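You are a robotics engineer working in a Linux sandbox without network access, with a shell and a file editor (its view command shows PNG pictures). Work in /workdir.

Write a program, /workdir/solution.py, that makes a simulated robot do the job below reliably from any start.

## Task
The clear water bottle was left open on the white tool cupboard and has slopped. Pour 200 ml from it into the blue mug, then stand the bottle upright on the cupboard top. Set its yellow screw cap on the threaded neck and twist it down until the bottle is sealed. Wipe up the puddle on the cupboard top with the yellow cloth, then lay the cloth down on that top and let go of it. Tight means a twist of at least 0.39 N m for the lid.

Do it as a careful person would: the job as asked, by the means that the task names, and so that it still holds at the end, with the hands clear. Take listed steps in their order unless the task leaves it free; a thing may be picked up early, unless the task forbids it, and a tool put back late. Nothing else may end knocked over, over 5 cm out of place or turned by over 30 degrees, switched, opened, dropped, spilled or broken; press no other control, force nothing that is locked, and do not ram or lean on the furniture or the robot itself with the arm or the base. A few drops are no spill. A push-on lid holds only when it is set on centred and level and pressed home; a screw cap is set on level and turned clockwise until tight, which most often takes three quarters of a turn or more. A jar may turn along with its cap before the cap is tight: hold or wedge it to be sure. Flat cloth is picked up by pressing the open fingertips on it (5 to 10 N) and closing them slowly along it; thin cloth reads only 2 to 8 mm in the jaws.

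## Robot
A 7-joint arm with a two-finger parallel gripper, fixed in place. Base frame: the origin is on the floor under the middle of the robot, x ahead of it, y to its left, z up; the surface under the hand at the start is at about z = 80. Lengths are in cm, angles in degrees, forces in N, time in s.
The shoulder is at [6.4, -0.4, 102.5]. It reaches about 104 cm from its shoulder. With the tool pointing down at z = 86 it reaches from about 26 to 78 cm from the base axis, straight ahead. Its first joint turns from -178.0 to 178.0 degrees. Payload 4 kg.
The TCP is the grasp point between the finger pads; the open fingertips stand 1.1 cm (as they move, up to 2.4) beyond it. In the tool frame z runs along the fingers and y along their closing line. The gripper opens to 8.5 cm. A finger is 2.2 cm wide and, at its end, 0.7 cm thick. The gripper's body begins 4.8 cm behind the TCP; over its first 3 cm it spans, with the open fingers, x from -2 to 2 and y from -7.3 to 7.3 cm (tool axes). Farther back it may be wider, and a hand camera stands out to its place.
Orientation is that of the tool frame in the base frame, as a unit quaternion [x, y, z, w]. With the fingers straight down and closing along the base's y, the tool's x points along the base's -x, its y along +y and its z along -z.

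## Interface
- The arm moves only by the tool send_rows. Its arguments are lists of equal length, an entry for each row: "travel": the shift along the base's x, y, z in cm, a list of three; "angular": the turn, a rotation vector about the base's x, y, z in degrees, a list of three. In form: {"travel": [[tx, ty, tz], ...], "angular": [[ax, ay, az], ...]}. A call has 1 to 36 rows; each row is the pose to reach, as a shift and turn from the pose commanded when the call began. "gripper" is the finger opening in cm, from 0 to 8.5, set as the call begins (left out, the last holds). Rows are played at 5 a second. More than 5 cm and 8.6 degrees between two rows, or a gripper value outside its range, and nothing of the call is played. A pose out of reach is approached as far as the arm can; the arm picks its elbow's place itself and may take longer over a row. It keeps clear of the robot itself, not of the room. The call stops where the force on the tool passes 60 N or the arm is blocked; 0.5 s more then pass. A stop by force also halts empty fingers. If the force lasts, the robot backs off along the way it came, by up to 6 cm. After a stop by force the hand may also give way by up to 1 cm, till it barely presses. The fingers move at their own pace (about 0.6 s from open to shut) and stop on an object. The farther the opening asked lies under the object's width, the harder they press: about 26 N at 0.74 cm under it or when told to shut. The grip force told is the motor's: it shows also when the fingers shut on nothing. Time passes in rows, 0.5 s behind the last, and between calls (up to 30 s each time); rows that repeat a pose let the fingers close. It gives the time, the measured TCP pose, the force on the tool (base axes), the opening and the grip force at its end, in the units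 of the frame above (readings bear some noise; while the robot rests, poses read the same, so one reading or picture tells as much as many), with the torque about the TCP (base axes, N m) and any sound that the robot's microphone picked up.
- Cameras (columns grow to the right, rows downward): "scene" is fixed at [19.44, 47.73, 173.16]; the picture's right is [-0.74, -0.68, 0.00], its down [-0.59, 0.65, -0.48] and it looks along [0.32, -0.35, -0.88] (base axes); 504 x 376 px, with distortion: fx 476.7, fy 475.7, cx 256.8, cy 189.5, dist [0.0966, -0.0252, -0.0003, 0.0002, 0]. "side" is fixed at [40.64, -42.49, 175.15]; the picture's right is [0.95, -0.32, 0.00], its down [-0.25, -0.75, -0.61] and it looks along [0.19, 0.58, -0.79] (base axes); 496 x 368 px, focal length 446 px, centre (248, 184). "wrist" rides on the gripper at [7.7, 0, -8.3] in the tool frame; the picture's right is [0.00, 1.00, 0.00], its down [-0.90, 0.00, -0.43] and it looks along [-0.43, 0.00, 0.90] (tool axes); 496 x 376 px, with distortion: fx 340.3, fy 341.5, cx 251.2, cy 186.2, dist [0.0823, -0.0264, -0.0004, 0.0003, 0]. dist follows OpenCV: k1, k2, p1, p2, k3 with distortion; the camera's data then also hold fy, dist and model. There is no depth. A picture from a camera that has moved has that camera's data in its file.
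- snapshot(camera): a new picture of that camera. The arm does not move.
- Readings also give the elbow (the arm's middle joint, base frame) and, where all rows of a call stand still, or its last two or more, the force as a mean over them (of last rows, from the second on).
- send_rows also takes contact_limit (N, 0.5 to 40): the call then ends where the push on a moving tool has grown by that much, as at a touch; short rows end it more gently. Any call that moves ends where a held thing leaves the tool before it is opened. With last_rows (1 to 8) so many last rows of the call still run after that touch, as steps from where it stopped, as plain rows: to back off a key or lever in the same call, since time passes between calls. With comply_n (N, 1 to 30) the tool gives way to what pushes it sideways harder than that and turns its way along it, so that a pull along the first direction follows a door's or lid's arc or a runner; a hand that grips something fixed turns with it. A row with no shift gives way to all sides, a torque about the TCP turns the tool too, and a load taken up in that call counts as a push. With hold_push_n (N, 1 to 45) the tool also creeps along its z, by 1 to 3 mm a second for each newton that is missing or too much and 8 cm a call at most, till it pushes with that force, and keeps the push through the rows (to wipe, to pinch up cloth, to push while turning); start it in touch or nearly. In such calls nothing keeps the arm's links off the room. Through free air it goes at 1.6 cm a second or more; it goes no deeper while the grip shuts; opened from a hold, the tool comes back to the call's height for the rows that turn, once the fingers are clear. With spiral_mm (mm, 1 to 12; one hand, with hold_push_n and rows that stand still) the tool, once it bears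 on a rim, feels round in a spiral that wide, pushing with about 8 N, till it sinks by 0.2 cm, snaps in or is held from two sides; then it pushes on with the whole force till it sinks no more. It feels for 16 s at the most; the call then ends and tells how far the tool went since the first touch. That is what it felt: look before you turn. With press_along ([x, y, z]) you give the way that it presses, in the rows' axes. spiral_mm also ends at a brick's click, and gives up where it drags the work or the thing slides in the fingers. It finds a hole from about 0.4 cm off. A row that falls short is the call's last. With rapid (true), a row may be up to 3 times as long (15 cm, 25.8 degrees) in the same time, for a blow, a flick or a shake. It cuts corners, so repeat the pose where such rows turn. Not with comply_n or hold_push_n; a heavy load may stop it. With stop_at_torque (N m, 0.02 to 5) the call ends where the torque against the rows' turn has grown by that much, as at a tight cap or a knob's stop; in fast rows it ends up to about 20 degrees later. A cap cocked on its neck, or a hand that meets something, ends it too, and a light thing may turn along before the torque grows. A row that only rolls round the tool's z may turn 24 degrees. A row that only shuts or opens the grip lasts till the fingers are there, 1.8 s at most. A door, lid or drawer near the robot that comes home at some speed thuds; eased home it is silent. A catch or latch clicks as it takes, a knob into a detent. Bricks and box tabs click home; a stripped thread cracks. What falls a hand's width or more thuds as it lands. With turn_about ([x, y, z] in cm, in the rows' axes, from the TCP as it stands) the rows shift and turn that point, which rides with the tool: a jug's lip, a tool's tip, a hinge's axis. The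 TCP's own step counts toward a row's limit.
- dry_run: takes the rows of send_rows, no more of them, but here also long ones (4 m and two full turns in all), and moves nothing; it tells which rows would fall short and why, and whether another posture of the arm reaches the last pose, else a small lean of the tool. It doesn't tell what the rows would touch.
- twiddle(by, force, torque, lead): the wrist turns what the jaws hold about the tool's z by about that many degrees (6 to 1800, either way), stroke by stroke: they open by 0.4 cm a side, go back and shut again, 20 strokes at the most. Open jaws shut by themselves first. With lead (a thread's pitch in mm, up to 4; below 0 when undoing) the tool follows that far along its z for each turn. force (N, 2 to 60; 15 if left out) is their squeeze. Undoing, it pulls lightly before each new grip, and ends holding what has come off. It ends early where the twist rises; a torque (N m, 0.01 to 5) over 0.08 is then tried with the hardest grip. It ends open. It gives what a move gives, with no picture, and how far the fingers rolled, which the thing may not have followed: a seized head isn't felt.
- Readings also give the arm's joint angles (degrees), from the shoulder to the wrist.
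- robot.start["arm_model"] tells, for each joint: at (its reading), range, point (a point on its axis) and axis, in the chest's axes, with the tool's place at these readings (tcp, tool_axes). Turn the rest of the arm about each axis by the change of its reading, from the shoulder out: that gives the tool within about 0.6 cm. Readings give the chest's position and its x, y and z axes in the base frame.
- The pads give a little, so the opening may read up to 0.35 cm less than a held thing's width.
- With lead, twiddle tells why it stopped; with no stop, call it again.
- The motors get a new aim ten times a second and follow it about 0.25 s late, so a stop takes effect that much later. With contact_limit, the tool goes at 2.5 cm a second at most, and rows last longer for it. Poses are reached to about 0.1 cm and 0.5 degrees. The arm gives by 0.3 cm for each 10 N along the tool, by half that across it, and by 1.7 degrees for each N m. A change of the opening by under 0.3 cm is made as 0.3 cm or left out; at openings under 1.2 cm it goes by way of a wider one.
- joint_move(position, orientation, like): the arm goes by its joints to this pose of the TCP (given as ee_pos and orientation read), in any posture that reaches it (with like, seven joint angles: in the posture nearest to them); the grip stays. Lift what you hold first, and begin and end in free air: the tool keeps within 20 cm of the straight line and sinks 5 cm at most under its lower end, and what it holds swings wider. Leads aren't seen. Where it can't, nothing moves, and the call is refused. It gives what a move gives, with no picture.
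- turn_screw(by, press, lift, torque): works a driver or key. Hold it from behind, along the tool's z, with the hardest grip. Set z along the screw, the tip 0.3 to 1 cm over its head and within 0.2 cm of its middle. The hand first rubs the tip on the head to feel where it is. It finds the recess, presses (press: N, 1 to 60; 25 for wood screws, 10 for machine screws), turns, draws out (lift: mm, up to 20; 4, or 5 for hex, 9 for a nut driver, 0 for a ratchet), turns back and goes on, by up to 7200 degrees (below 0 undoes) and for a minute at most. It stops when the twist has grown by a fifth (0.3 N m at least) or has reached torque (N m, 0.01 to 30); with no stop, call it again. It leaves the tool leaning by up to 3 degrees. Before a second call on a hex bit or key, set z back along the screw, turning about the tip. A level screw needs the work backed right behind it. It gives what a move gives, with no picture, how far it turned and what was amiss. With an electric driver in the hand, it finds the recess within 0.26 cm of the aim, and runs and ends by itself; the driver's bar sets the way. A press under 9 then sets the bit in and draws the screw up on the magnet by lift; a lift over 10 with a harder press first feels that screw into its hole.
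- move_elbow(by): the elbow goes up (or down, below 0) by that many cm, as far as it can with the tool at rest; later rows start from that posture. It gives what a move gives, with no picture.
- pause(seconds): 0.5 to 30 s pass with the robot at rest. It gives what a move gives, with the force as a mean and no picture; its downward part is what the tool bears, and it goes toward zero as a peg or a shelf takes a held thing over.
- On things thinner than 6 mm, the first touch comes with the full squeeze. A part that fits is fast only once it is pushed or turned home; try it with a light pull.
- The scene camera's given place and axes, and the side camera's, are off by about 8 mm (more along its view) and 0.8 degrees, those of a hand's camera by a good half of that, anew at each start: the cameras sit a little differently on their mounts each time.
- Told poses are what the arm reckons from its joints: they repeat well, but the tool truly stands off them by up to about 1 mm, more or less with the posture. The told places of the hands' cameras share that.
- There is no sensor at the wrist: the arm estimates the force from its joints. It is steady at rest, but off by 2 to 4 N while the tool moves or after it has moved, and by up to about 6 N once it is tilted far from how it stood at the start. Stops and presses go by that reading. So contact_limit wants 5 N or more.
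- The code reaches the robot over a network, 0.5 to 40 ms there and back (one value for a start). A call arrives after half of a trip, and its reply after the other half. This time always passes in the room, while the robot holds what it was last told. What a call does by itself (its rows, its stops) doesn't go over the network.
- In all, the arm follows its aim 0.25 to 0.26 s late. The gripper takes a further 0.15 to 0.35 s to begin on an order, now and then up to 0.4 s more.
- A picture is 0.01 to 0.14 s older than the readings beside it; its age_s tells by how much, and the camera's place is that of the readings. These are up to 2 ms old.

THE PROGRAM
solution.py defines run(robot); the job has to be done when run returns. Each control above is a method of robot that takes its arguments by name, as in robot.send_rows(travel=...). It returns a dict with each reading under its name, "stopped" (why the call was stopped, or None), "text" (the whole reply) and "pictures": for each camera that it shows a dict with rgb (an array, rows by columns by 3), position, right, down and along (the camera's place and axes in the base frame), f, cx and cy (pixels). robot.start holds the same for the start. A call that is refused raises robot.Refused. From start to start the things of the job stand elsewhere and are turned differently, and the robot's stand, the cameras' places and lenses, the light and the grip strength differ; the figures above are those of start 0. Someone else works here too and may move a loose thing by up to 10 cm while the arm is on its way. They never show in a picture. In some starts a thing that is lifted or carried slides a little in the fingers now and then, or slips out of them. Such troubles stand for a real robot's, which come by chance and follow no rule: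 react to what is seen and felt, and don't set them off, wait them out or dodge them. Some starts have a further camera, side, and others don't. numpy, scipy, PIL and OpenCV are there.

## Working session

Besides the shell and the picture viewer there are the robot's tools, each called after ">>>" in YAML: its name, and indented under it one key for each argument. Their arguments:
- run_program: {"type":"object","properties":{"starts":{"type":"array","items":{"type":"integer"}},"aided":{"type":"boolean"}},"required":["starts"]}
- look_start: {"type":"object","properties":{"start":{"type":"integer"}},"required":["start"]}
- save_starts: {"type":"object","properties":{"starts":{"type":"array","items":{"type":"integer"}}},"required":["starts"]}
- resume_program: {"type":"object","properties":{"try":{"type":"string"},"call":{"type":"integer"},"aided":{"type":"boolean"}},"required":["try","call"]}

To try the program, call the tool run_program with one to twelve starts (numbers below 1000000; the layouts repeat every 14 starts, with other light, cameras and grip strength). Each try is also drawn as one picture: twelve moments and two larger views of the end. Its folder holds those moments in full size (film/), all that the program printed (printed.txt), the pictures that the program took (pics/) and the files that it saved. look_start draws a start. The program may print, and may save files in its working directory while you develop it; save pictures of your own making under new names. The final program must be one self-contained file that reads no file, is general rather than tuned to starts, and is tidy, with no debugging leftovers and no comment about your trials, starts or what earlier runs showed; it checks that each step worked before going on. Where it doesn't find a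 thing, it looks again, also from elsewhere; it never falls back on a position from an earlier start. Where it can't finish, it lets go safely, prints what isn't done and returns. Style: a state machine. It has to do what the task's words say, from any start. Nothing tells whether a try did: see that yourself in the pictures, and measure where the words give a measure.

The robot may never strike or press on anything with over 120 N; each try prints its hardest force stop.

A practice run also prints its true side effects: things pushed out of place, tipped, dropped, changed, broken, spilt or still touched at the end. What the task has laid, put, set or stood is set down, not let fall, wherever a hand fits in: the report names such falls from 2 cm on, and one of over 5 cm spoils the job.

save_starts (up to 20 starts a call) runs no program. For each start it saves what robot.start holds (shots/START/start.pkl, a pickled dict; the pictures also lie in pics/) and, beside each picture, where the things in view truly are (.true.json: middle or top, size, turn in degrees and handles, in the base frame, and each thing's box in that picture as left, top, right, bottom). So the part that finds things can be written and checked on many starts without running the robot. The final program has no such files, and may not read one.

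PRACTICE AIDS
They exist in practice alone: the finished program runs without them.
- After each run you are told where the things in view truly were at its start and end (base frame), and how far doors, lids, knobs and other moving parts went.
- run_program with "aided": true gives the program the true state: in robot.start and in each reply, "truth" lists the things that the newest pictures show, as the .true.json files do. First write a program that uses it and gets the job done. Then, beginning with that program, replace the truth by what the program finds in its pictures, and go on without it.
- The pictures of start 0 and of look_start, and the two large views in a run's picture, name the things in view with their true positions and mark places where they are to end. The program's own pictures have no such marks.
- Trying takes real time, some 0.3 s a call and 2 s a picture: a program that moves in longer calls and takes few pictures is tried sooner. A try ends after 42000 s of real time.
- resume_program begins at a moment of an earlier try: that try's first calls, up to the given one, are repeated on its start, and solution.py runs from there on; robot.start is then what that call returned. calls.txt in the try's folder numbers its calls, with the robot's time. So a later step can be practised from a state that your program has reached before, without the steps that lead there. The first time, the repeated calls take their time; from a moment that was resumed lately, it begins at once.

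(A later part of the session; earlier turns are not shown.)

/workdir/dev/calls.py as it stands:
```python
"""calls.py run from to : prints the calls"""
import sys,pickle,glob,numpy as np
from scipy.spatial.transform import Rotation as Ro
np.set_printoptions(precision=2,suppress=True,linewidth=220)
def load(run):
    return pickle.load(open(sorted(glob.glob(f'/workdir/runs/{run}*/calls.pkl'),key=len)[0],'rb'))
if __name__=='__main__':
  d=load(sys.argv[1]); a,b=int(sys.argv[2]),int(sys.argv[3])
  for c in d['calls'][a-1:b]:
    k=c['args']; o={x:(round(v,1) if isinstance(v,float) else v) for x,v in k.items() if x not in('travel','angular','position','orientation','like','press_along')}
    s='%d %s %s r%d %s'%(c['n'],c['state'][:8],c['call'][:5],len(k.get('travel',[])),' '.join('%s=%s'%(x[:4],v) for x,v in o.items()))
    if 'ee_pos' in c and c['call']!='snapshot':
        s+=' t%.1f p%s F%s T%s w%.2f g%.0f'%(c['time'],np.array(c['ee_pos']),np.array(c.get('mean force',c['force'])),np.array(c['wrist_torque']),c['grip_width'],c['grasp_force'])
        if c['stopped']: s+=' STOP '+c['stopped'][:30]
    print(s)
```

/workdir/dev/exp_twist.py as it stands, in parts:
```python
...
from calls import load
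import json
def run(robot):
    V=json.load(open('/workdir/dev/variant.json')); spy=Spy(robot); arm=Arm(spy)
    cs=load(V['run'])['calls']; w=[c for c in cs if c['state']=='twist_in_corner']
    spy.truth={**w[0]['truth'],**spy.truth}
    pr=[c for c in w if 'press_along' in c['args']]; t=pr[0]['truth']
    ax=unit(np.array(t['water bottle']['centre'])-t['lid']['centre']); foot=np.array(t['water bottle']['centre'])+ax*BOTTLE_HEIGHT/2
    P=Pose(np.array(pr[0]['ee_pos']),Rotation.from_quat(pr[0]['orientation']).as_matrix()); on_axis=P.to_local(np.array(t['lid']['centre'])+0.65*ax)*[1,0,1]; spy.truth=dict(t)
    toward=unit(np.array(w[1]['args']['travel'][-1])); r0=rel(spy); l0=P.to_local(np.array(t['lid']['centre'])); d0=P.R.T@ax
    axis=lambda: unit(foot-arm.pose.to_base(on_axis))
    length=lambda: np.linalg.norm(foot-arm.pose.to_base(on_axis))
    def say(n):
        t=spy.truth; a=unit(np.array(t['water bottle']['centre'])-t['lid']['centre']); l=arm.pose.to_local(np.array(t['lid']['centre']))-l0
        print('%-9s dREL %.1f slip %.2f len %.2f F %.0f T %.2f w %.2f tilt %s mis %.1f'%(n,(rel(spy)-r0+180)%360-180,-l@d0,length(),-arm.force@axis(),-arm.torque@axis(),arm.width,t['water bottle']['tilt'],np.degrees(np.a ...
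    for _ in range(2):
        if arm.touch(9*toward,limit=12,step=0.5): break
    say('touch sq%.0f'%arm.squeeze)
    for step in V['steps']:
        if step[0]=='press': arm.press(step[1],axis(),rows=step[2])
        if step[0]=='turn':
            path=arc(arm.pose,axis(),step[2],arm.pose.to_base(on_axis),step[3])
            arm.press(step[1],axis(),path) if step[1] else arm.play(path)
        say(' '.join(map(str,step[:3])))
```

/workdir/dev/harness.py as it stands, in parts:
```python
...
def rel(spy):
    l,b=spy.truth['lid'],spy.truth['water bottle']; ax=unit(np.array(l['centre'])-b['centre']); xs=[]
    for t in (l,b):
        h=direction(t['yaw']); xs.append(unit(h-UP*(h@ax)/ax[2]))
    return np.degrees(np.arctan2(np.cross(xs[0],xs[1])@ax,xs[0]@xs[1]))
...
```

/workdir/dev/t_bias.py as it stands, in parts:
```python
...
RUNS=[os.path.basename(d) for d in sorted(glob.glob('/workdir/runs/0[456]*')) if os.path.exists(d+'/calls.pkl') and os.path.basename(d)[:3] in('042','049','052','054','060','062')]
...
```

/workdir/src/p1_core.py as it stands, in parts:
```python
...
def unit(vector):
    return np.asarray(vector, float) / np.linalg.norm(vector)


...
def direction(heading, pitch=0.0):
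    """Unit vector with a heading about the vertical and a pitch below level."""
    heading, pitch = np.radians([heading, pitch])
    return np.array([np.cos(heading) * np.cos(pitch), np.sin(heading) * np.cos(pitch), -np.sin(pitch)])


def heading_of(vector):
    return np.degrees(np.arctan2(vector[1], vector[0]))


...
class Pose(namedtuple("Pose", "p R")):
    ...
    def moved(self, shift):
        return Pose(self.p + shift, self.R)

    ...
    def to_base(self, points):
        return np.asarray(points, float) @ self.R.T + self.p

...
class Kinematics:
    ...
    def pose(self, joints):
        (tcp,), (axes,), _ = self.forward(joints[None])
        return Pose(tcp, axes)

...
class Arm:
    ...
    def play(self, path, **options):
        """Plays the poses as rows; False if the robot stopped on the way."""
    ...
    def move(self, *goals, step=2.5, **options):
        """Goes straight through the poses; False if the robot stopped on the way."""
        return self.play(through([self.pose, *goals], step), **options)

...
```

```bash
cd /workdir; for n in 016 017 018 019 020 021; do echo "== $n"; cut -c1-150 runs/${n}_start0/printed.txt | grep -v "^ *[a-z_ ]*: " | tail -14; done; for n in 11 13 14; do echo "--- exp$n"; cut -c1-180 dev/exp$n.py | tail -14; done; cat dev/t_skew.py | head -20
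```

```text
== 016
tilted p [-9.72  5.88 21.84] F [ 1.7   1.98 -1.7 ] Tz 0.07 w 3.07 26.0 | lid [-10.11   5.44  21.3 ] bottle 67.0 [-9.48  6.79 11.  ] 8 rel 242.0  
push p [-9.49  6.05 21.72] F [-1.2   0.83 16.12] Tz -0.17 w 3.07 25.7 | lid [-9.9   5.66 21.1 ] bottle 67.0 [-9.33  6.93 10.9 ] 8 rel 242.0  
  twist [0.16 0.11 0.09 0.08] p [-9.26  6.   21.69] F [ 0.01 -1.16 16.98] Tz 0.02 w 3.07 26.1 | lid [-9.69  5.73 21.1 ] bottle 56.0 [-9.12  6.86 10.9 
  twist [0.13 0.07 0.06 0.03] p [-9.21  5.85 21.65] F [-0.36 -0.7  18.97] Tz -0.03 w 3.12 25.8 | lid [-9.69  5.73 21.1 ] bottle 45.0 [-8.91  6.79 10.8
  twist [0.12 0.08 0.04 0.02] p [-9.13  5.79 21.62] F [ 1.24 -0.2  21.09] Tz 0.0 w 3.12 25.9 | lid [-9.62  5.8  21.1 ] bottle 36.0 [-8.91  6.79 10.9 ]
upright p [-7.81  8.2  21.46] F [-0.14 -1.13  4.9 ] Tz 0.15 w 3.12 25.2 | lid [-8.34  8.06 21.1 ] bottle 36.0 [-8.27  7.99 10.7 ] 1 rel 247.0  
STOPPED stopped in row 6: the force on the tool changed by as much as was asked; the commanded pose now lies on the row's line, as far along as the to
down p [-8.22  8.45 21.88] F [-0.28 -0.28 -1.5 ] Tz 0.2 w 3.12 25.7 | lid [-8.63  8.06 21.5 ] bottle 72.0 [-8.49  7.92 11.1 ] 1 rel 248.0 stopped in r
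tilted p [-14.21   3.58  21.54] F [-1.7  -0.14 -3.5 ] Tz 0.04 w 3.12 25.7 | lid [-14.42   3.25  20.9 ] bottle 72.0 [-11.6    5.37  11.2 ] 20 rel 247.0
push p [-13.71   3.95  21.09] F [-2.54 -2.03 14.27] Tz -0.05 w 3.12 26.2 | lid [-13.93   3.61  20.4 ] bottle 72.0 [-10.96   5.87  10.8 ] 21 rel 247.0 
  twist [0.14 0.11 0.07 0.05] p [-13.6    3.94  21.08] F [-4.96 -1.51 18.43] Tz 0.0 w 3.12 26.2 | lid [-13.93   3.75  20.4 ] bottle 63.0 [-11.03   5.9
  twist [0.09 0.08 0.05 0.05] p [-13.48   3.8   21.03] F [-3.01 -0.13 16.53] Tz 0.08 w 3.12 25.6 | lid [-13.86   3.68  20.4 ] bottle 51.0 [-10.96   6.
  twist [0.21 0.17 0.15 0.12] p [-13.46   3.75  21.01] F [-4.36 -1.93 18.45] Tz 0.17 w 3.12 25.9 | lid [-13.93   3.75  20.4 ] bottle 41.0 [-11.03   6.
upright p [-7.79  8.27 21.44] F [-1.48  1.77  5.9 ] Tz -0.05 w 3.12 26.0 | lid [-8.34  8.2  21.  ] bottle 39.0 [-8.27  8.13 10.7 ] 0 rel 250.0  
== 017
GRIP [(0.0, 14.9)]
== 018
over F [-2.4  1.9 -0.5] Tz -0.34 w 2.33 | lid -110.0 [-8.77  8.34] bot 67.0 [-8.77  8.34] 0 rel 243.0  
base F [-0.1  1.6 -2.3] Tz -0.01 w 2.33 | lid -110.0 [-8.77  8.34] bot 67.0 [-8.77  8.34] 0 rel 243.0  
STOPPED stopped in row 7: the force on the tool changed by as much as was asked; the commanded pose now lies on the row's line, as far along as the to
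touch 0.00 F [-0.1  1.6 -0.6] Tz -0.04 w 2.33 | lid -109.0 [-8.77  8.34] bot 67.0 [-8.77  8.34] 0 rel 242.0 stopped in row 7: the force on the tool ch
push F [ 0.3 -2.6 37.7] Tz -0.06 w 2.23 | lid -110.0 [-8.7   8.98] bot 67.0 [-8.77  8.63] 2 rel 243.0  
 twist F [ 0.9 -3.3 45.1] Tz 0.25 w 2.23 | lid -117.0 [-8.84  8.98] bot 62.0 [-8.84  8.7 ] 2 rel 245.0  
 twist F [ 0.5 -4.3 47.3] Tz 0.28 w 2.23 | lid -124.0 [-8.91  9.05] bot 55.0 [-9.05  8.77] 2 rel 245.0  
 twist F [-3.4 -2.8 45.1] Tz 0.13 w 2.23 | lid -132.0 [-8.98  9.12] bot 48.0 [-9.12  8.98] 2 rel 246.0  
 twist F [-3.  -0.8 46.1] Tz 0.24 w 2.23 | lid -139.0 [-8.84  9.26] bot 41.0 [-9.12  9.12] 2 rel 246.0  
 twist F [-3.9  0.1 45.6] Tz 0.25 w 2.23 | lid -146.0 [-8.63  9.33] bot 34.0 [-9.05  9.33] 2 rel 246.0  
 twist F [-4.   1.4 45.1] Tz 0.22 w 2.23 | lid -154.0 [-8.41  9.4 ] bot 26.0 [-8.91  9.48] 3 rel 246.0  
 twist F [-3.1  0.6 47.7] Tz 0.38 w 2.23 | lid -161.0 [-8.13  9.4 ] bot 19.0 [-8.7   9.69] 3 rel 246.0  
[np.float64(0.38), np.float64(0.36), np.float64(0.34), np.float64(0.31), np.float64(0.28), np.float64(0.28)]
off F [-1.6  0.8 -3. ] Tz 0.07 w 2.35 | lid -162.0 [-9.19  9.9 ] bot 18.0 [-9.19  9.9 ] 0 rel 246.0  
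== 019
tilted F [-1.   1.1  2.9] Tt 0.02 w 3.17 | cap in tool [ 0.1 -0.   1.9] bot [-23.2   3.8   9.9] 40 rel 244.0  
[ 26.9  20.  -42.3 114.2  67.5  54.9  80.4]
STOPPED stopped in row 32: the force on the tool changed by as much as was asked; the commanded pose now lies on the row's line, as far along as the t
slid 15.0 F [-0.6 -0.3  0.8] Tt 0.03 w 3.17 | cap in tool [0.  0.1 1.9] bot [-12.6  14.1  10. ] 39 rel 243.0 stopped in row 32: the force on the tool 
[ 18.1  30.7 -37.6  96.5  69.   50.7  98.8]
push F [-6.5 -9.1 11.8] Tt 0.09 w 3.17 | cap in tool [0.1 0.1 1.9] bot [-12.6  14.4  10. ] 38 rel 242.0  
  twist [0.5  0.44 0.39] F [-7.4 -6.4 15.2] Tt 0.39 w 3.17 | cap in tool [ 0.  -0.   1.8] bot [-12.6  14.4  10.1] 38 rel 250.0  
  twist [0.18 0.13 0.13] F [-6.2 -7.8 13.7] Tt 0.13 w 3.17 | cap in tool [ 0.  -0.   1.8] bot [-12.5  14.4  10.1] 38 rel 253.0  
push F [ -8.7 -11.5  18.5] Tt 0.07 w 3.17 | cap in tool [0.1 0.  1.8] bot [-12.6  14.4  10.1] 37 rel 252.0  
  twist [0.42 0.34 0.3 ] F [-9.1 -8.  18.4] Tt 0.30 w 3.24 | cap in tool [-0.1 -0.   1.7] bot [-12.6  14.6  10.1] 37 rel 254.0  
  twist [0.39 0.31 0.27] F [-8.2 -8.2 19.5] Tt 0.27 w 3.19 | cap in tool [-0.3  0.   1.6] bot [-12.4  14.6  10.1] 36 rel 254.0  
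back F [1.4 3.1 0.9] Tt -0.07 w 3.19 | cap in tool [-0.3 -0.   1.6] bot [-22.5   2.8   9.9] 39 rel 253.0  
upright F [-0.8  2.8 -1.3] Tt -0.06 w 3.19 | cap in tool [-0.3  0.1  1.5] bot [-17.1   8.2  11. ] 4 rel 254.0  
open F [-0.4  1.7 -1. ] Tt -0.03 w 4.63 | cap in tool [-0.6 -0.6  1.7] bot [-16.8   6.9  10.9] 7 rel 254.0  
== 020
21.8 T 0.19 N 19.0 w 3.17 lid -19 bot -10 [0.  0.  1.8]
23.5 T 0.17 N 18.4 w 3.17
25.4 T 0.12 N 16.2 w 3.17 lid -22 bot -13 [0.  0.  1.9]
26.8 T 0.25 N 19.0 w 3.17
27.8 T 0.30 N 17.9 w 3.17 lid -24 bot -15 [0.  0.  1.9]
29.4 T 0.36 N 17.5 w 3.17
31.1 T 0.32 N 15.8 w 3.17 lid -28 bot -17 [0.  0.  1.9]
32.8 T 0.30 N 18.5 w 3.17
34.4 T 0.31 N 17.2 w 3.17 lid -31 bot -20 [ 0.1 -0.   1.8]
36.2 T 0.35 N 15.8 w 3.17
37.9 T 0.32 N 20.0 w 3.17 lid -34 bot -23 [ 0.1 -0.   1.8]
[0.28 0.25 0.23 0.22 0.21 0.18 0.19 0.16]
upright F [-0.4 -0.4 -2.7] Tt 0.08 w 3.17 | cap in tool [-0.   0.1  1.8] bot [-17.7   8.8  10.9] 3 rel 253.0  
open F [ 0.9  1.4 -2.1] Tt -0.03 w 4.56 | cap in tool [-0.3 -0.9  6. ] bot [-17.4   8.3  10.6] 0 rel 253.0  
== 021
down F [-2.8 -0.1 -1.5] Tz -0.04 w 3.12 | lid -110.0 [-0.9  0.  -0. ] bot 67.0 [-8.6  8.3] 1 rel 243.0 stopped in row 4: the force on 
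over F [-1.9  2.  -0.9] Tz -0.17 w 2.47 | lid -109.0 [-3.3 -0.2  2.5] bot 67.0 [-8.7  8.3] 0 rel 242.0  
STOPPED stopped in row 7: the force on the tool changed by as much as was asked; the commanded pose now lies on the row's line, as far along as the to
tilt F [-0.8 -0.1 11.8] Tz 0.13 w 2.52 | lid -110.0 [-1.6  0.   2.8] bot 67.0 [-8.9  8.4] 12 rel 243.0  
push F [-1.  -1.3 40.9] Tz -0.04 w 2.16 | lid -111.0 [-1.6 -0.2  2.8] bot 67.0 [-8.7  8.4] 9 rel 244.0  
 twist F [ 0.6 -3.8 47.8] Tz 0.46 w 2.45 | lid -118.0 [-1.6 -0.2  2.7] bot 64.0 [-8.5  8.3] 9 rel 248.0  
 twist F [-1.1 -2.4 48. ] Tz 0.07 w 2.45 | lid -124.0 [-1.6 -0.3  2.7] bot 58.0 [-8.6  8.1] 10 rel 248.0  
 twist F [-4.4 -2.8 46.6] Tz 0.15 w 2.57 | lid -129.0 [-1.6 -0.8  2.6] bot 53.0 [-8.4  8. ] 11 rel 248.0  
 twist F [-1.8 -1.8 42.6] Tz 0.36 w 2.81 | lid -134.0 [-1.6 -0.9  2.6] bot 48.0 [-8.4  7.9] 11 rel 248.0  
 twist F [0.6 0.1 5.1] Tz 0.24 w 2.57 | lid -140.0 [-1.7 -1.1  2.6] bot 42.0 [-8.4  7.6] 11 rel 248.0 stopped in row 5: the held thi 
 twist F [-1.   0.7 38.6] Tz 0.34 w 2.76 | lid -140.0 [-1.6 -1.2  2.5] bot 42.0 [-8.2  7.6] 10 rel 248.0  
[0.34 0.28 0.26 0.29 0.24 0.26]
untilt F [-1.1  0.6 13.4] Tz 0.08 w 2.57 | lid -140.0 [-1.6 -1.2  2.6] bot 43.0 [-8.3  7.5] 8 rel 249.0  
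off F [-0.4 -0.1 -1.5] Tz 0.15 w 2.52 | lid -140.0 [-2.8  1.9  4.2] bot 42.0 [-8.1  7.6] 0 rel 248.0  
--- exp11
def run(robot):
    a=Arm(robot); unload(a); unload(a)
    a.grip(4.4,3); turn(a,-70,20); a.go(np.r_[58.6,30.1,102.95],down(-145),astep=8); a.grip(0,5); rep(a,'grip')
    d=head(-135); o=np.r_[58.6,30.1,80]+2.5*d; n=np.cross(Z,d); p0,R0=a.p,a.R
    a.rows([turn_about(p0,R0,o,rot(n,2.5*i)) for i in range(1,17)]); rep(a,'tilted'); print(a.q); pt=a.p
    a.go(a.p-d*17,step=.5,contact_limit=12); rep(a,'slid %.1f'%np.linalg.norm(a.p-pt)); print(a.q)
    for N in (18,24):
        a.rows([(a.p,a.R)]*12,hold_push_n=N); rep(a,'push')
        for j in range(2):
            a.rows([(a.p,rot(a.R[:,2],2*i)@a.R) for i in range(1,7)],hold_push_n=N); T=[-a.T@a.R[:,2]]
            for i in range(2): a.pause(2); T.append(-a.T@a.R[:,2])
            rep(a,'  twist %s'%np.round(T,2))
    a.snap('scene'); unload(a,-a.R[:,2]); a.go(pt,step=.7); rep(a,'back'); p0,R0=a.p,a.R
    a.rows([turn_about(p0,R0,o,rot(n,-2.5*i)) for i in range(1,17)]); rep(a,'upright'); a.grip(4.6,4); rep(a,'open')
--- exp13
    K=np.array(a.truth['lid']['centre']); K[2]=101.7; p=K-2.35*R[:,2]+1.1*R[:,0]
    a.go(p+.5*Z,R); a.go(p-.5*Z,step=.15,contact_limit=6)
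    d=head(-135); o=K*[1,1,0]+80*Z+2.5*d; n=np.cross(Z,d)
    a.rows([(a.p,a.R)]*6,hold_push_n=12,press_along=[0,0,-1]); p0,R0=a.p,a.R
    a.rows([turn_about(p0,R0,o,rot(n,i)) for i in range(1,13)],hold_push_n=12,press_along=[0,0,-1]); rep(a,'tilt'); ax=rot(n,12)@Z
    a.rows([(a.p,a.R)]*20,hold_push_n=45,press_along=list(-ax)); rep(a,'push')
    for j in range(6):
        K=a.p+2.35*a.R[:,2]-1.1*a.R[:,0]
        a.rows([turn_about(a.p,a.R,K,rot(-ax,1.5*i)) for i in range(1,6)],hold_push_n=45,press_along=list(-ax)); rep(a,' twist')
    T=[a.T[2]]
    for i in range(5): a.pause(2); T.append(a.T[2])
    print(np.array(T)); a.rows([(a.p,a.R)]*12,hold_push_n=10,press_along=list(-ax)); p0,R0=a.p,a.R
    a.rows([turn_about(p0,R0,o,rot(n,-i)) for i in range(1,12)],hold_push_n=10,press_along=[0,0,-1]); rep(a,'untilt')
    unload(a); a.go(a.p+2*Z); rep(a,'off'); a.snap('scene')
--- exp14
from lib import *
def run(robot):
    a=Arm(robot); k=Kin(robot.start); c=Cup(a.truth['tool cupboard top'])
    R=frame(-Z,-c.u); p=c.P(-4,-4.6,2.6)
    q,er=ikup(k,p+14*Z,R); jmove(a,p+14*Z,R,q); a.go(p+4*Z,gripper=6); a.go(p,step=1); o=[]
    for w in (2.8,2.5,0):
        a.grip(w,6); o.append((a.w,a.last['grasp_force']))
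    a.grip(6,3); a.go(p+5*Z)
    for i in range(2): a.grip(0,6); o.append((a.w,a.last['grasp_force']))
    print('GRIP',o)
import sys; sys.path[:0]=['/workdir/dev','/workdir/src']
from t_top import *
np.set_printoptions(precision=2,suppress=True,linewidth=200)
for run,a,b in [('054_start1034',33,49),('054_start1034',78,97)]:
    cs=load(run)['calls']; g=[c for c in cs[:a] if c['args'].get('gripper')==5.3][-1]; up=R(g).T@UP
    for c in cs[a:b]:
        if c['call']=='snapshot': continue
        t=c['truth']['water bottle']
        print(c['n'],c['call'],len(c['args'].get('travel',[])),'%.1f'%c['time'],'tilt %.2f'%np.degrees(np.arccos((R(c)@up)[2])),t.get('tilt'),np.array(t['centre']),'F',np.array(c.get('mean force',c['force'])),'T',np.array(c['wrist_torque']),c['grip_width'],c['grasp_force'])
print(cs[50]['truth']['water bottle'],cs[50]['truth']['mug'])
```

```bash
cd /workdir/dev; cat > t_wedge.py <<'E'
import numpy as np
np.set_printoptions(precision=2,suppress=True,linewidth=200)
def c(tilt,head,mus,Rs=(2.6,2.9,2.9),L=20.5):
    """head: 90 = foot toward the wall (v), 0 = toward the cabinet (u)"""
    t,h=np.radians([tilt,head]); a=np.array([np.sin(t)*np.cos(h),np.sin(t)*np.sin(h),-np.cos(t)])
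    ns=np.array([[0,0,1],[0,-1,0],[-1,0,0.]]); F=[];M=[];T=[]
    for n,mu,R in zip(ns,mus,Rs):
        r=-(n-(n@a)*a); r*=R/np.linalg.norm(r); v=np.cross(a,r); v/=np.linalg.norm(v)
        f=n-mu*v; m=np.cross(L*a+r,f); F.append(-f@a); T.append(-m@a); M.append(m-(m@a)*a)
    A=np.vstack([np.array(M).T,F]); N=np.linalg.lstsq(A,[0,0,0,1],rcond=None)[0]
    return N@T/100,N
if __name__=='__main__':
  for mus in [(0.28,0.28,0.28),(0.28,0.7,0.28),(0.28,0.7,0.5),(0.28,0.5,0.5),(0.28,1.0,0.28),(0.28,0.28,0.7)]:
    print(mus)
    for tilt in (36,45,55,65):
        print('  tilt',tilt,' '.join('%d:%.1f%s'%(h,1000*c(tilt,h,mus)[0],'*' if c(tilt,h,mus)[1].min()<0.05 else ' ') for h in (15,25,35,45,55,65,75)), c(tilt,45,mus)[1])
E
python3 t_wedge.py
cat > t_w2.py <<'E'
from t_bias import *
from harness import rel
class S: pass
R39=[os.path.basename(d) for d in sorted(glob.glob('/workdir/runs/039*')) if os.path.exists(d+'/calls.pkl')]
def R(c):
    s=S(); s.truth=c['truth']; return rel(s)
for run in (sys.argv[1:] or R39+RUNS):
    cs=load(run)['calls']
    pre=[R(c) for c in cs if c['state']=='tighten_cap' and c['call']=='send_rows'][-4:]
    w=[c for c in cs if c['state']=='twist_in_corner' and 'press_along' in c['args']]
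    if not w: continue
    r0=np.mean(pre+[R(w[0])]) if np.ptp(pre+[R(w[0])])<4 else R(w[0]); c=w[2]; t=c['truth']
    a=unit(np.array(t['water bottle']['centre'])-t['lid']['centre']); yaw=t['tool cupboard top']['yaw']
    d=(R(c)-r0+180)%360-180
    print('%-13s tilt %.0f head %.0f P %.0f dREL %.1f  resid %.1f'%(run,np.degrees(np.arccos(-a[2])),(heading_of(a)-yaw+180)%360-180,c['args']['hold_push_n'],d,d-(0.68*c['args']['hold_push_n']-5.2)))
E
python3 t_w2.py
```

```text
(0.28, 0.28, 0.28)
  tilt 36 15:11.2  25:11.8  35:12.3  45:12.5  55:12.6  65:12.4  75:12.0  [0.82 0.33 0.47]
  tilt 45 15:12.1  25:12.7  35:13.1  45:13.2  55:13.1  65:12.8  75:12.1  [0.71 0.46 0.53]
  tilt 55 15:12.6  25:13.1  35:13.5  45:13.6  55:13.4  65:12.8  75:11.9  [0.57 0.58 0.58]
  tilt 65 15:12.3  25:12.8  35:13.3  45:13.5  55:13.3  65:12.6  75:11.4  [0.41 0.67 0.62]
(0.28, 0.7, 0.28)
  tilt 36 15:11.9  25:13.3  35:14.5  45:15.5  55:16.2  65:16.5  75:16.5* [0.89 0.29 0.38]
  tilt 45 15:13.7  25:15.3  35:16.6  45:17.7  55:18.4  65:18.5  75:18.2* [0.83 0.41 0.41]
  tilt 55 15:15.2  25:17.0  35:18.5  45:19.8  55:20.5  65:20.5  75:19.7* [0.75 0.52 0.46]
  tilt 65 15:16.0  25:17.8  35:19.7  45:21.2  55:22.2  65:22.2  75:21.0* [0.64 0.6  0.53]
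(0.28, 0.7, 0.5)
  tilt 36 15:16.6  25:17.6  35:18.2  45:18.4  55:18.3  65:17.7  75:16.8* [0.88 0.35 0.33]
  tilt 45 15:19.5  25:20.4  35:20.9  45:20.9  55:20.4  65:19.4  75:18.0* [0.82 0.47 0.37]
  tilt 55 15:22.2  25:23.0  35:23.4  45:23.3  55:22.6  65:21.2  75:19.1* [0.73 0.59 0.42]
  tilt 65 15:23.9  25:24.5  35:25.0  45:25.1  55:24.5  65:22.9  75:20.2* [0.6  0.67 0.49]
(0.28, 0.5, 0.5)
  tilt 36 15:16.1  25:16.8  35:17.2  45:17.2  55:16.9  65:16.2  75:15.3  [0.84 0.38 0.38]
  tilt 45 15:18.5  25:19.1  35:19.3  45:19.0  55:18.4  65:17.3  75:15.9  [0.75 0.51 0.42]
  tilt 55 15:20.6  25:21.0  35:21.0  45:20.6  55:19.6  65:18.2  75:16.2* [0.63 0.63 0.47]
  tilt 65 15:21.7  25:21.8  35:21.9  45:21.5  55:20.6  65:18.9  75:16.4* [0.48 0.71 0.54]
(0.28, 1.0, 0.28)
  tilt 36 15:12.2  25:14.1  35:15.7  45:17.2  55:18.3  65:19.0  75:19.2* [0.93 0.27 0.32]
  tilt 45 15:14.6  25:16.7  35:18.7  45:20.3  55:21.4  65:22.0* 75:21.9* [0.9  0.38 0.35]
  tilt 55 15:16.7  25:19.2  35:21.5  45:23.4  55:24.7  65:25.2* 75:24.6* [0.86 0.48 0.4 ]
  tilt 65 15:18.1  25:20.7  35:23.4  45:25.9  55:27.7  65:28.3* 75:27.3* [0.78 0.56 0.48]
(0.28, 0.28, 0.7)
  tilt 36 15:19.0  25:19.1  35:18.8  45:18.1  55:17.0  65:15.7  75:14.3  [0.77 0.5  0.41]
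  tilt 45 15:21.6  25:21.3  35:20.5  45:19.3  55:17.7  65:15.9  75:13.9  [0.63 0.64 0.47]
  tilt 55 15:23.6  25:22.8  35:21.6  45:19.9  55:17.9  65:15.6  75:13.1  [0.45 0.76 0.51]
  tilt 65 15:24.4  25:23.2  35:21.7  45:20.0  55:17.8  65:15.2  75:12.2  [0.26 0.83 0.56]
039_start0    tilt 38 head 41 P 23 dREL 12.2  resid 1.7
039_start2    tilt 37 head 35 P 24 dREL 9.5  resid -1.4
039_start3    tilt 38 head 44 P 24 dREL 11.3  resid 0.4
039_start6    tilt 39 head 44 P 24 dREL 10.4  resid -0.6
042_start11   tilt 38 head 42 P 31 dREL 15.7  resid -0.1
042_start22   tilt 33 head 31 P 31 dREL 14.2  resid -1.6
042_start26   tilt 36 head 43 P 31 dREL 15.3  resid -0.6
042_start31   tilt 39 head 43 P 31 dREL 19.9  resid 4.0
049_start20   tilt 39 head 54 P 25 dREL 12.4  resid 0.3
049_start4    tilt 39 head 44 P 23 dREL 10.7  resid 0.2
049_start5    tilt 38 head 43 P 26 dREL 12.2  resid -0.3
049_start9    tilt 38 head 52 P 31 dREL 15.2  resid -0.4
052_start43   tilt 39 head 43 P 24 dREL 13.9  resid 2.7
052_start44   tilt 33 head 30 P 31 dREL 15.5  resid -0.4
052_start49   tilt 39 head 42 P 28 dREL 15.1  resid 1.6
052_start50   tilt 36 head 34 P 31 dREL 16.2  resid 0.4
052_start52   tilt 38 head 42 P 26 dREL 14.9  resid 2.6
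052_start55   tilt 39 head 44 P 24 dREL 12.0  resid 0.7
054_start1034 tilt 37 head 42 P 27 dREL 12.5  resid -0.8
060_start57   tilt 38 head 43 P 26 dREL 13.6  resid 1.4
062_start2004 tilt 37 head 31 P 28 dREL 14.0  resid 0.1
```

```bash
cd /workdir; python3 - <<'E'
import sys; sys.path.insert(0,'dev'); from ed import *
sub('dev/exp_twist.py',"""    for _ in range(2):
""","""    if V.get('tilt'):
        a=arm.pose.R@d0; side=unit(np.cross(a,UP)); low=arm.pose.to_base(on_axis)+CAP_SEAT*a+FOOT_RADIUS*unit(np.cross(a,side))*np.sign(-np.cross(a,side)[2])
        arm.play(arc(arm.pose,side,V['tilt'],low,2.5)); a=arm.pose.R@d0; print('tilt now %.0f'%np.degrees(np.arccos(-a[2])),arm.stopped)
        foot=foot+[0,0,FOOT_RADIUS*(np.sin(np.radians(40+V['tilt']))-np.sin(np.radians(40)))]+V.get('in',0)*toward
    for _ in range(2):
""")
E
echo '{"run":"049_start4","tilt":17,"steps":[["press",20,8],["turn",20,18,2],["turn",22,10,2],["turn",24,10,2],["turn",26,10,2],["turn",28,10,2],["turn",30,10,2]]}' > dev/variant.json
```

```text
(no output)
```

>>> resume_program:
  try: "049_start4"
  call: 211
  aided: true

```text
start 4: the program ran to its end; ended at 351 s after 9 calls; force stops 0; side effects: water bottle tipped; water bottle/cap is still touched; picture: runs/065_start4/film.png
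truly, at the start (base frame, cm): water bottle middle [57.6, 32.0, 90.6], turned 70.0 degrees; mug middle [44.0, 38.8, 84.7], turned 140.0 degrees; tool cupboard top top [61.2, 7.5, 80.0], turned -45.0 degrees; microfibre cloth middle [39.0, 19.4, 80.3], its own corners [[55.3, 19.2, 80.5], [39.9, 35.4, 80.3], [23.4, 19.9, 80.4], [38.9, 3.7, 80.3]], 100% lying open; top left parts cabinet drawer middle [69.0, 14.6, 103.4], slid to 0.0 (shut 0.0, open 12.5); middle left parts cabinet drawer middle [69.0, 14.6, 93.7], slid to 0.0 (shut 0.0, open 12.5); nut middle [68.2, 12.1, 91.3], turned -110.0 degrees; lid middle [55.2, 7.1, 80.6], turned 135.0 degrees; top second parts cabinet drawer middle [75.9, 7.8, 103.4], slid to 0.0 (shut 0.0, open 12.5); bottom left parts cabinet drawer middle [69.0, 14.6, 84.0], slid to 0.0 (shut 0.0, open 12.5)
truly, at the end (base frame, cm): water bottle middle [60.8, 26.5, 88.4], turned -123.0 degrees; mug middle [44.0, 38.8, 84.7], turned 140.0 degrees; tool cupboard top top [61.2, 7.5, 80.0], turned -45.0 degrees; microfibre cloth middle [39.0, 19.4, 80.3], its own corners [[55.3, 19.2, 80.5], [39.9, 35.4, 80.3], [23.4, 19.9, 80.4], [38.9, 3.7, 80.3]], 100% lying open; lid middle [52.3, 27.0, 94.3], turned -44.0 degrees; middle left parts cabinet drawer middle [69.0, 14.6, 93.7], slid to 0.0 (shut 0.0, open 12.5); nut middle [68.2, 12.1, 91.3], turned -110.0 degrees; top left parts cabinet drawer middle [69.0, 14.6, 103.4], slid to 0.0 (shut 0.0, open 12.5); bottom left parts cabinet drawer middle [69.0, 14.6, 84.0], slid to 0.0 (shut 0.0, open 12.5); nut middle [70.4, 17.7, 81.6], turned -135.0 degrees; nut middle [68.2, 12.1, 81.6], turned -110.0 degrees; middle second parts cabinet drawer middle [75.9, 7.8, 93.7], slid to 0.0 (shut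 0.0, open 12.5); top second parts cabinet drawer middle [75.9, 7.8, 103.4], slid to 0.0 (shut 0.0, open 12.5); washer middle [75.0, 5.2, 91.0], turned -110.0 degrees; bottom second parts cabinet drawer middle [75.9, 7.8, 84.0], slid to 0.0 (shut 0.0, open 12.5); washer middle [77.2, 10.8, 81.3], turned -135.0 degrees
truly, parts that move: top left parts cabinet drawer slides from 0 (shut) to 125 (open) mm: 0 at the start, 0 to 0 on the way, 0 at the end; middle left parts cabinet drawer slides from 0 (shut) to 125 (open) mm: 0 at the start, 0 to 0 on the way, 0 at the end; top second parts cabinet drawer slides from 0 (shut) to 125 (open) mm: 0 at the start, 0 to 0 on the way, 0 at the end; bottom left parts cabinet drawer slides from 0 (shut) to 125 (open) mm: 0 at the start, 0 to 0 on the way, 0 at the end; middle second parts cabinet drawer slides from 0 (shut) to 125 (open) mm: 0 at the start, 0 to 0 on the way, 0 at the end; bottom second parts cabinet drawer slides from 0 (shut) to 125 (open) mm: 0 at the start, 0 to 0 on the way, 0 at the end
tilt now 55 None
touch sq27 dREL 0.3 slip 0.01 len 20.10 F 1 T 0.13 w 3.15 tilt 57 mis 2.1
press 20 8 dREL 0.3 slip -0.06 len 20.12 F 18 T 0.11 w 3.15 tilt 57 mis 1.8
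turn 20 18 dREL 9.9 slip -0.05 len 20.10 F 18 T 0.54 w 3.15 tilt 57 mis 1.4
turn 22 10 dREL 9.4 slip -0.03 len 20.09 F 18 T 0.38 w 3.15 tilt 57 mis 2.0
turn 24 10 dREL 10.1 slip 0.06 len 20.05 F 23 T 0.63 w 3.15 tilt 57 mis 2.0
turn 26 10 dREL 10.4 slip 0.03 len 20.06 F 27 T 0.46 w 3.15 tilt 56 mis 1.8
turn 28 10 dREL 11.6 slip 0.02 len 20.05 F 29 T 0.56 w 3.15 tilt 56 mis 1.7
turn 30 10 dREL 11.0 slip 0.03 len 20.02 F 31 T 0.50 w 3.15 tilt 55 mis 1.5
```

```bash
cd /workdir; python3 - <<'E'
import sys; sys.path.insert(0,'dev'); from ed import *
sub('dev/exp_twist.py',"""    if V.get('tilt'):
""","""    p_first=arm.pose
    if V.get('tilt'):
""")
open('dev/exp_twist.py','a').write("""    a=axis()
    for _ in range(4):
        push=-arm.force@a
        if push<3.5: break
        arm.play([arm.pose.moved(-0.045*push*a)]*2)
    arm.move(arm.pose.moved(-1.0*a+0.5*UP)); arm.play(arc(arm.pose,a,-sum(s[2] for s in V['steps'] if s[0]=='turn'),arm.pose.to_base(on_axis),6))
    arm.move(p_first.moved(UP)); say('back'); spy.snapshot(camera='wrist'); say('back')
""")
E
echo '{"run":"049_start4","tilt":17,"steps":[["press",20,8],["turn",20,18,2],["turn",22,10,2],["turn",24,10,2],["turn",26,10,2],["turn",28,10,2],["turn",30,10,2]]}' > dev/variant.json
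```

```text
(no output)
```

>>> resume_program:
  try: "049_start4"
  call: 211
  aided: true

```text
start 4: the program ran to its end; ended at 359 s after 16 calls; force stops 0; side effects: water bottle/cap is still touched; picture: runs/066_start4/film.png
truly, at the start (base frame, cm): water bottle middle [57.6, 32.0, 90.6], turned 70.0 degrees; mug middle [44.0, 38.8, 84.7], turned 140.0 degrees; tool cupboard top top [61.2, 7.5, 80.0], turned -45.0 degrees; microfibre cloth middle [39.0, 19.4, 80.3], its own corners [[55.3, 19.2, 80.5], [39.9, 35.4, 80.3], [23.4, 19.9, 80.4], [38.9, 3.7, 80.3]], 100% lying open; top left parts cabinet drawer middle [69.0, 14.6, 103.4], slid to 0.0 (shut 0.0, open 12.5); middle left parts cabinet drawer middle [69.0, 14.6, 93.7], slid to 0.0 (shut 0.0, open 12.5); nut middle [68.2, 12.1, 91.3], turned -110.0 degrees; lid middle [55.2, 7.1, 80.6], turned 135.0 degrees; top second parts cabinet drawer middle [75.9, 7.8, 103.4], slid to 0.0 (shut 0.0, open 12.5); bottom left parts cabinet drawer middle [69.0, 14.6, 84.0], slid to 0.0 (shut 0.0, open 12.5)
truly, at the end (base frame, cm): water bottle middle [61.6, 26.0, 90.5], turned -92.0 degrees; mug middle [44.0, 38.8, 84.7], turned 140.0 degrees; tool cupboard top top [61.2, 7.5, 80.0], turned -45.0 degrees; microfibre cloth middle [39.0, 19.4, 80.3], its own corners [[55.3, 19.2, 80.5], [39.9, 35.4, 80.3], [23.4, 19.9, 80.4], [38.9, 3.7, 80.3]], 100% lying open; lid middle [55.9, 26.4, 99.1], turned 20.0 degrees; top left parts cabinet drawer middle [69.0, 14.6, 103.4], slid to 0.0 (shut 0.0, open 12.5); middle left parts cabinet drawer middle [69.0, 14.6, 93.7], slid to 0.0 (shut 0.0, open 12.5); nut middle [68.2, 12.1, 91.3], turned -110.0 degrees; bottom left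 parts cabinet drawer middle [69.0, 14.6, 84.0], slid to 0.0 (shut 0.0, open 12.5); nut middle [70.4, 17.7, 81.6], turned -135.0 degrees; nut middle [68.2, 12.1, 81.6], turned -110.0 degrees; top second parts cabinet drawer middle [75.9, 7.8, 103.4], slid to 0.0 (shut 0.0, open 12.5); middle second parts cabinet drawer middle [75.9, 7.8, 93.7], slid to 0.0 (shut 0.0, open 12.5); washer middle [75.0, 5.2, 91.0], turned -110.0 degrees; bottom second parts cabinet drawer middle [75.9, 7.8, 84.0], slid to 0.0 (shut 0.0, open 12.5); washer middle [77.2, 10.8, 81.3], turned -135.0 degrees
truly, parts that move: top left parts cabinet drawer slides from 0 (shut) to 125 (open) mm: 0 at the start, 0 to 0 on the way, 0 at the end; middle left parts cabinet drawer slides from 0 (shut) to 125 (open) mm: 0 at the start, 0 to 0 on the way, 0 at the end; top second parts cabinet drawer slides from 0 (shut) to 125 (open) mm: 0 at the start, 0 to 0 on the way, 0 at the end; bottom left parts cabinet drawer slides from 0 (shut) to 125 (open) mm: 0 at the start, 0 to 0 on the way, 0 at the end; middle second parts cabinet drawer slides from 0 (shut) to 125 (open) mm: 0 at the start, 0 to 0 on the way, 0 at the end; bottom second parts cabinet drawer slides from 0 (shut) to 125 (open) mm: 0 at the start, 0 to 0 on the way, 0 at the end
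tilt now 55 None
touch sq27 dREL 0.3 slip 0.01 len 20.10 F 2 T 0.15 w 3.15 tilt 57 mis 2.1
press 20 8 dREL 0.3 slip -0.06 len 20.12 F 18 T 0.17 w 3.15 tilt 57 mis 1.9
turn 20 18 dREL 9.9 slip -0.05 len 20.10 F 18 T 0.51 w 3.15 tilt 57 mis 1.4
turn 22 10 dREL 9.4 slip -0.03 len 20.09 F 18 T 0.49 w 3.15 tilt 57 mis 2.0
turn 24 10 dREL 10.1 slip 0.07 len 20.05 F 24 T 0.65 w 3.15 tilt 57 mis 2.0
turn 26 10 dREL 12.8 slip 0.04 len 20.06 F 27 T 0.57 w 3.15 tilt 56 mis 1.8
turn 28 10 dREL 12.3 slip 0.02 len 20.06 F 29 T 0.67 w 3.15 tilt 56 mis 1.9
turn 30 10 dREL 12.2 slip 0.11 len 20.00 F 30 T 0.53 w 3.15 tilt 55 mis 1.6
back      dREL 12.0 slip 0.03 len 20.76 F -2 T 0.07 w 3.15 tilt 34 mis 4.2
back      dREL 12.0 slip 0.03 len 20.76 F -2 T 0.07 w 3.15 tilt 34 mis 4.2
```

```bash
cd /workdir; echo '{"run":"049_start4","tilt":17,"steps":[["press",28,12],["turn",28,12,2],["turn",28,8,2],["turn",28,8,2],["turn",28,8,2],["turn",28,8,2],["turn",32,8,2],["turn",32,8,2],["turn",32,8,2],["turn",32,8,2],["turn",32,8,2]]}' > dev/variant.json
```

```text
(no output)
```

>>> resume_program:
  try: "049_start4"
  call: 211
  aided: true

```text
start 4: the program ran to its end; ended at 364 s after 21 calls; force stops 0; side effects: water bottle/cap is still touched; picture: runs/067_start4/film.png
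truly, at the start (base frame, cm): water bottle middle [57.6, 32.0, 90.6], turned 70.0 degrees; mug middle [44.0, 38.8, 84.7], turned 140.0 degrees; tool cupboard top top [61.2, 7.5, 80.0], turned -45.0 degrees; microfibre cloth middle [39.0, 19.4, 80.3], its own corners [[55.3, 19.2, 80.5], [39.9, 35.4, 80.3], [23.4, 19.9, 80.4], [38.9, 3.7, 80.3]], 100% lying open; top left parts cabinet drawer middle [69.0, 14.6, 103.4], slid to 0.0 (shut 0.0, open 12.5); middle left parts cabinet drawer middle [69.0, 14.6, 93.7], slid to 0.0 (shut 0.0, open 12.5); nut middle [68.2, 12.1, 91.3], turned -110.0 degrees; lid middle [55.2, 7.1, 80.6], turned 135.0 degrees; top second parts cabinet drawer middle [75.9, 7.8, 103.4], slid to 0.0 (shut 0.0, open 12.5); bottom left parts cabinet drawer middle [69.0, 14.6, 84.0], slid to 0.0 (shut 0.0, open 12.5)
truly, at the end (base frame, cm): water bottle middle [60.8, 25.7, 90.5], turned -85.0 degrees; mug middle [44.0, 38.8, 84.7], turned 140.0 degrees; tool cupboard top top [61.2, 7.5, 80.0], turned -45.0 degrees; microfibre cloth middle [39.0, 19.4, 80.3], its own corners [[55.3, 19.2, 80.5], [39.9, 35.4, 80.3], [23.4, 19.9, 80.4], [38.9, 3.7, 80.3]], 100% lying open; lid middle [55.6, 26.4, 99.4], turned 28.0 degrees; top left parts cabinet drawer middle [69.0, 14.6, 103.4], slid to 0.0 (shut 0.0, open 12.5); middle left parts cabinet drawer middle [69.0, 14.6, 93.7], slid to 0.0 (shut 0.0, open 12.5); nut middle [68.2, 12.1, 91.3], turned -110.0 degrees; bottom left parts cabinet drawer middle [69.0, 14.6, 84.0], slid to 0.0 (shut 0.0, open 12.5); nut middle [70.4, 17.7, 81.6], turned -135.0 degrees; nut middle [68.2, 12.1, 81.6], turned -110.0 degrees; top second parts cabinet drawer middle [75.9, 7.8, 103.4], slid to 0.0 (shut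 0.0, open 12.5); middle second parts cabinet drawer middle [75.9, 7.8, 93.7], slid to 0.0 (shut 0.0, open 12.5); washer middle [75.0, 5.2, 91.0], turned -110.0 degrees; bottom second parts cabinet drawer middle [75.9, 7.8, 84.0], slid to 0.0 (shut 0.0, open 12.5); washer middle [77.2, 10.8, 81.3], turned -135.0 degrees
truly, parts that move: top left parts cabinet drawer slides from 0 (shut) to 125 (open) mm: 0 at the start, 0 to 0 on the way, 0 at the end; middle left parts cabinet drawer slides from 0 (shut) to 125 (open) mm: 0 at the start, 0 to 0 on the way, 0 at the end; top second parts cabinet drawer slides from 0 (shut) to 125 (open) mm: 0 at the start, 0 to 0 on the way, 0 at the end; bottom left parts cabinet drawer slides from 0 (shut) to 125 (open) mm: 0 at the start, 0 to 0 on the way, 0 at the end; middle second parts cabinet drawer slides from 0 (shut) to 125 (open) mm: 0 at the start, 0 to 0 on the way, 0 at the end; bottom second parts cabinet drawer slides from 0 (shut) to 125 (open) mm: 0 at the start, 0 to 0 on the way, 0 at the end
tilt now 55 None
touch sq27 dREL 0.3 slip 0.01 len 20.10 F 2 T 0.09 w 3.15 tilt 57 mis 2.1
press 28 12 dREL 0.3 slip -0.06 len 20.11 F 26 T 0.11 w 3.15 tilt 57 mis 1.4
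turn 28 12 dREL 10.7 slip 0.02 len 20.07 F 29 T 0.61 w 3.15 tilt 57 mis 2.0
turn 28 8 dREL 12.7 slip 0.01 len 20.05 F 23 T 0.62 w 3.15 tilt 57 mis 1.4
turn 28 8 dREL 12.3 slip 0.03 len 20.03 F 26 T 0.61 w 3.15 tilt 57 mis 2.0
turn 28 8 dREL 12.2 slip 0.13 len 19.99 F 28 T 0.46 w 3.15 tilt 57 mis 1.9
turn 28 8 dREL 13.3 slip 0.09 len 19.92 F 29 T 0.47 w 3.15 tilt 56 mis 1.5
turn 32 8 dREL 12.5 slip 0.21 len 19.86 F 31 T 0.62 w 3.15 tilt 56 mis 2.0
turn 32 8 dREL 12.5 slip 0.17 len 19.89 F 32 T 0.52 w 3.15 tilt 55 mis 1.7
turn 32 8 dREL 12.9 slip 0.16 len 19.87 F 33 T 0.48 w 3.15 tilt 55 mis 1.6
turn 32 8 dREL 13.1 slip 0.28 len 19.74 F 29 T 0.20 w 3.20 tilt 55 mis 1.6
turn 32 8 dREL 12.3 slip 0.39 len 19.69 F 31 T 0.40 w 3.20 tilt 54 mis 1.4
back      dREL 12.8 slip 0.42 len 20.79 F -3 T 0.05 w 3.15 tilt 30 mis 8.0
back      dREL 12.8 slip 0.42 len 20.79 F -3 T 0.05 w 3.15 tilt 30 mis 8.0
```

```bash
cd /workdir/dev; grep REL ../runs/049_start4/log.txt | cut -c1-130; cat > t_slip4.py <<'E'
from t_bias import *
from harness import rel
class S: pass
def R(c):
    s=S(); s.truth=c['truth']; return rel(s)
def spin(c,name):
    t=c['truth']; l,b=t['lid'],t['water bottle']; ax=unit(np.array(l['centre'])-b['centre']); h=direction(t[name]['yaw']); x=unit(h-UP*(h@ax)/ax[2])
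    y=Rotation.from_quat(c['orientation']).as_matrix()[:,1]; y=unit(y-ax*(y@ax)); return np.degrees(np.arctan2(np.cross(y,x)@ax,y@x))
if __name__=='__main__':
  for run in sys.argv[1:]:
    cs=load(run)['calls']; print(run)
    for c in cs:
        if c['state'] in('tighten_cap','twist_in_corner') and c['call']=='send_rows': print('  ',c['n'],len(c['args']['travel']),c['args'].get('hold_push_n'),'REL %.1f cap in hand %.1f'%(R(c),spin(c,'lid')))
E
python3 t_slip4.py 049_start4
```

```text
set_cap #159-169 t=248 cpu=0 | mug 0.05 tape 0.03 bottle 0.23 REL -5.0 lid z 101.3
thread_cap #173-203 t=310 cpu=1 | mug 0.05 tape 0.05 bottle 0.01 REL -120.0 lid z 101.0
tighten_cap #204-210 t=326 cpu=1 | mug 0.05 tape 0.05 bottle 5.67 REL -120.0 lid z 101.0
twist_in_corner #211-232 t=378 cpu=0 | mug 0.07 tape 0.11 bottle 0.12 REL -105.0 lid z 101.0
check_top #272-276 t=488 cpu=1 | mug 0.06 tape 0.32 bottle 0.11 REL -105.0 lid z 101.0
049_start4
   206 7 None REL -120.0 cap in hand 102.3
   207 4 None REL -120.0 cap in hand 102.4
   208 3 None REL -120.0 cap in hand 102.9
   209 6 None REL -120.0 cap in hand 102.3
   210 14 None REL -120.0 cap in hand 102.2
   211 17 None REL -119.9 cap in hand 102.4
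   212 25 None REL -119.9 cap in hand 102.7
   213 12 23.048000000000002 REL -119.9 cap in hand 102.7
   214 9 23.048000000000002 REL -109.3 cap in hand 103.1
   215 9 23.048000000000002 REL -109.3 cap in hand 103.8
   216 2 None REL -110.0 cap in hand 103.7
   217 9 None REL -108.8 cap in hand 103.1
   218 12 26.264 REL -109.3 cap in hand 103.9
   219 9 26.264 REL -108.2 cap in hand 108.6
   220 9 26.264 REL -107.1 cap in hand 120.1
   221 2 None REL -106.8 cap in hand 120.1
   222 9 None REL -107.2 cap in hand 119.3
   223 12 28.944000000000003 REL -106.2 cap in hand 119.5
   224 9 28.944000000000003 REL -105.7 cap in hand 120.7
   225 9 28.944000000000003 REL -105.4 cap in hand 123.0
   226 2 None REL -105.1 cap in hand 123.1
   227 16 None REL -106.0 cap in hand 122.6
   228 17 None REL -105.0 cap in hand 122.3
   229 5 None REL -105.0 cap in hand 122.3
   230 4 None REL -105.0 cap in hand 122.3
   231 5 None REL -105.0 cap in hand 122.4
```

```bash
cd /workdir; python3 - <<'E'
import sys; sys.path.insert(0,'dev'); from ed import *
sub('dev/exp_twist.py',"import json\n","import json\nfrom t_slip4 import spin\n")
sub('dev/exp_twist.py',"print('%-9s dREL","print('%5.1f'%((spin(dict(truth=t,orientation=Rotation.from_matrix(arm.pose.R).as_quat()),'lid')-spin(pr[0],'lid')+180)%360-180),'%-9s dREL")
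sub('dev/exp_twist.py',"; say('back'); spy.snapshot(camera='wrist'); say('back')","; say('back')")
E
echo '{"run":"049_start4","steps":[["press",26,12],["turn",26,12,2],["turn",26,8,2],["turn",26,8,2],["turn",26,8,2],["turn",28,8,2],["turn",28,8,2],["turn",30,8,2],["turn",30,8,2],["turn",32,8,2],["turn",32,8,2]]}' > dev/variant.json
```

```text
(no output)
```

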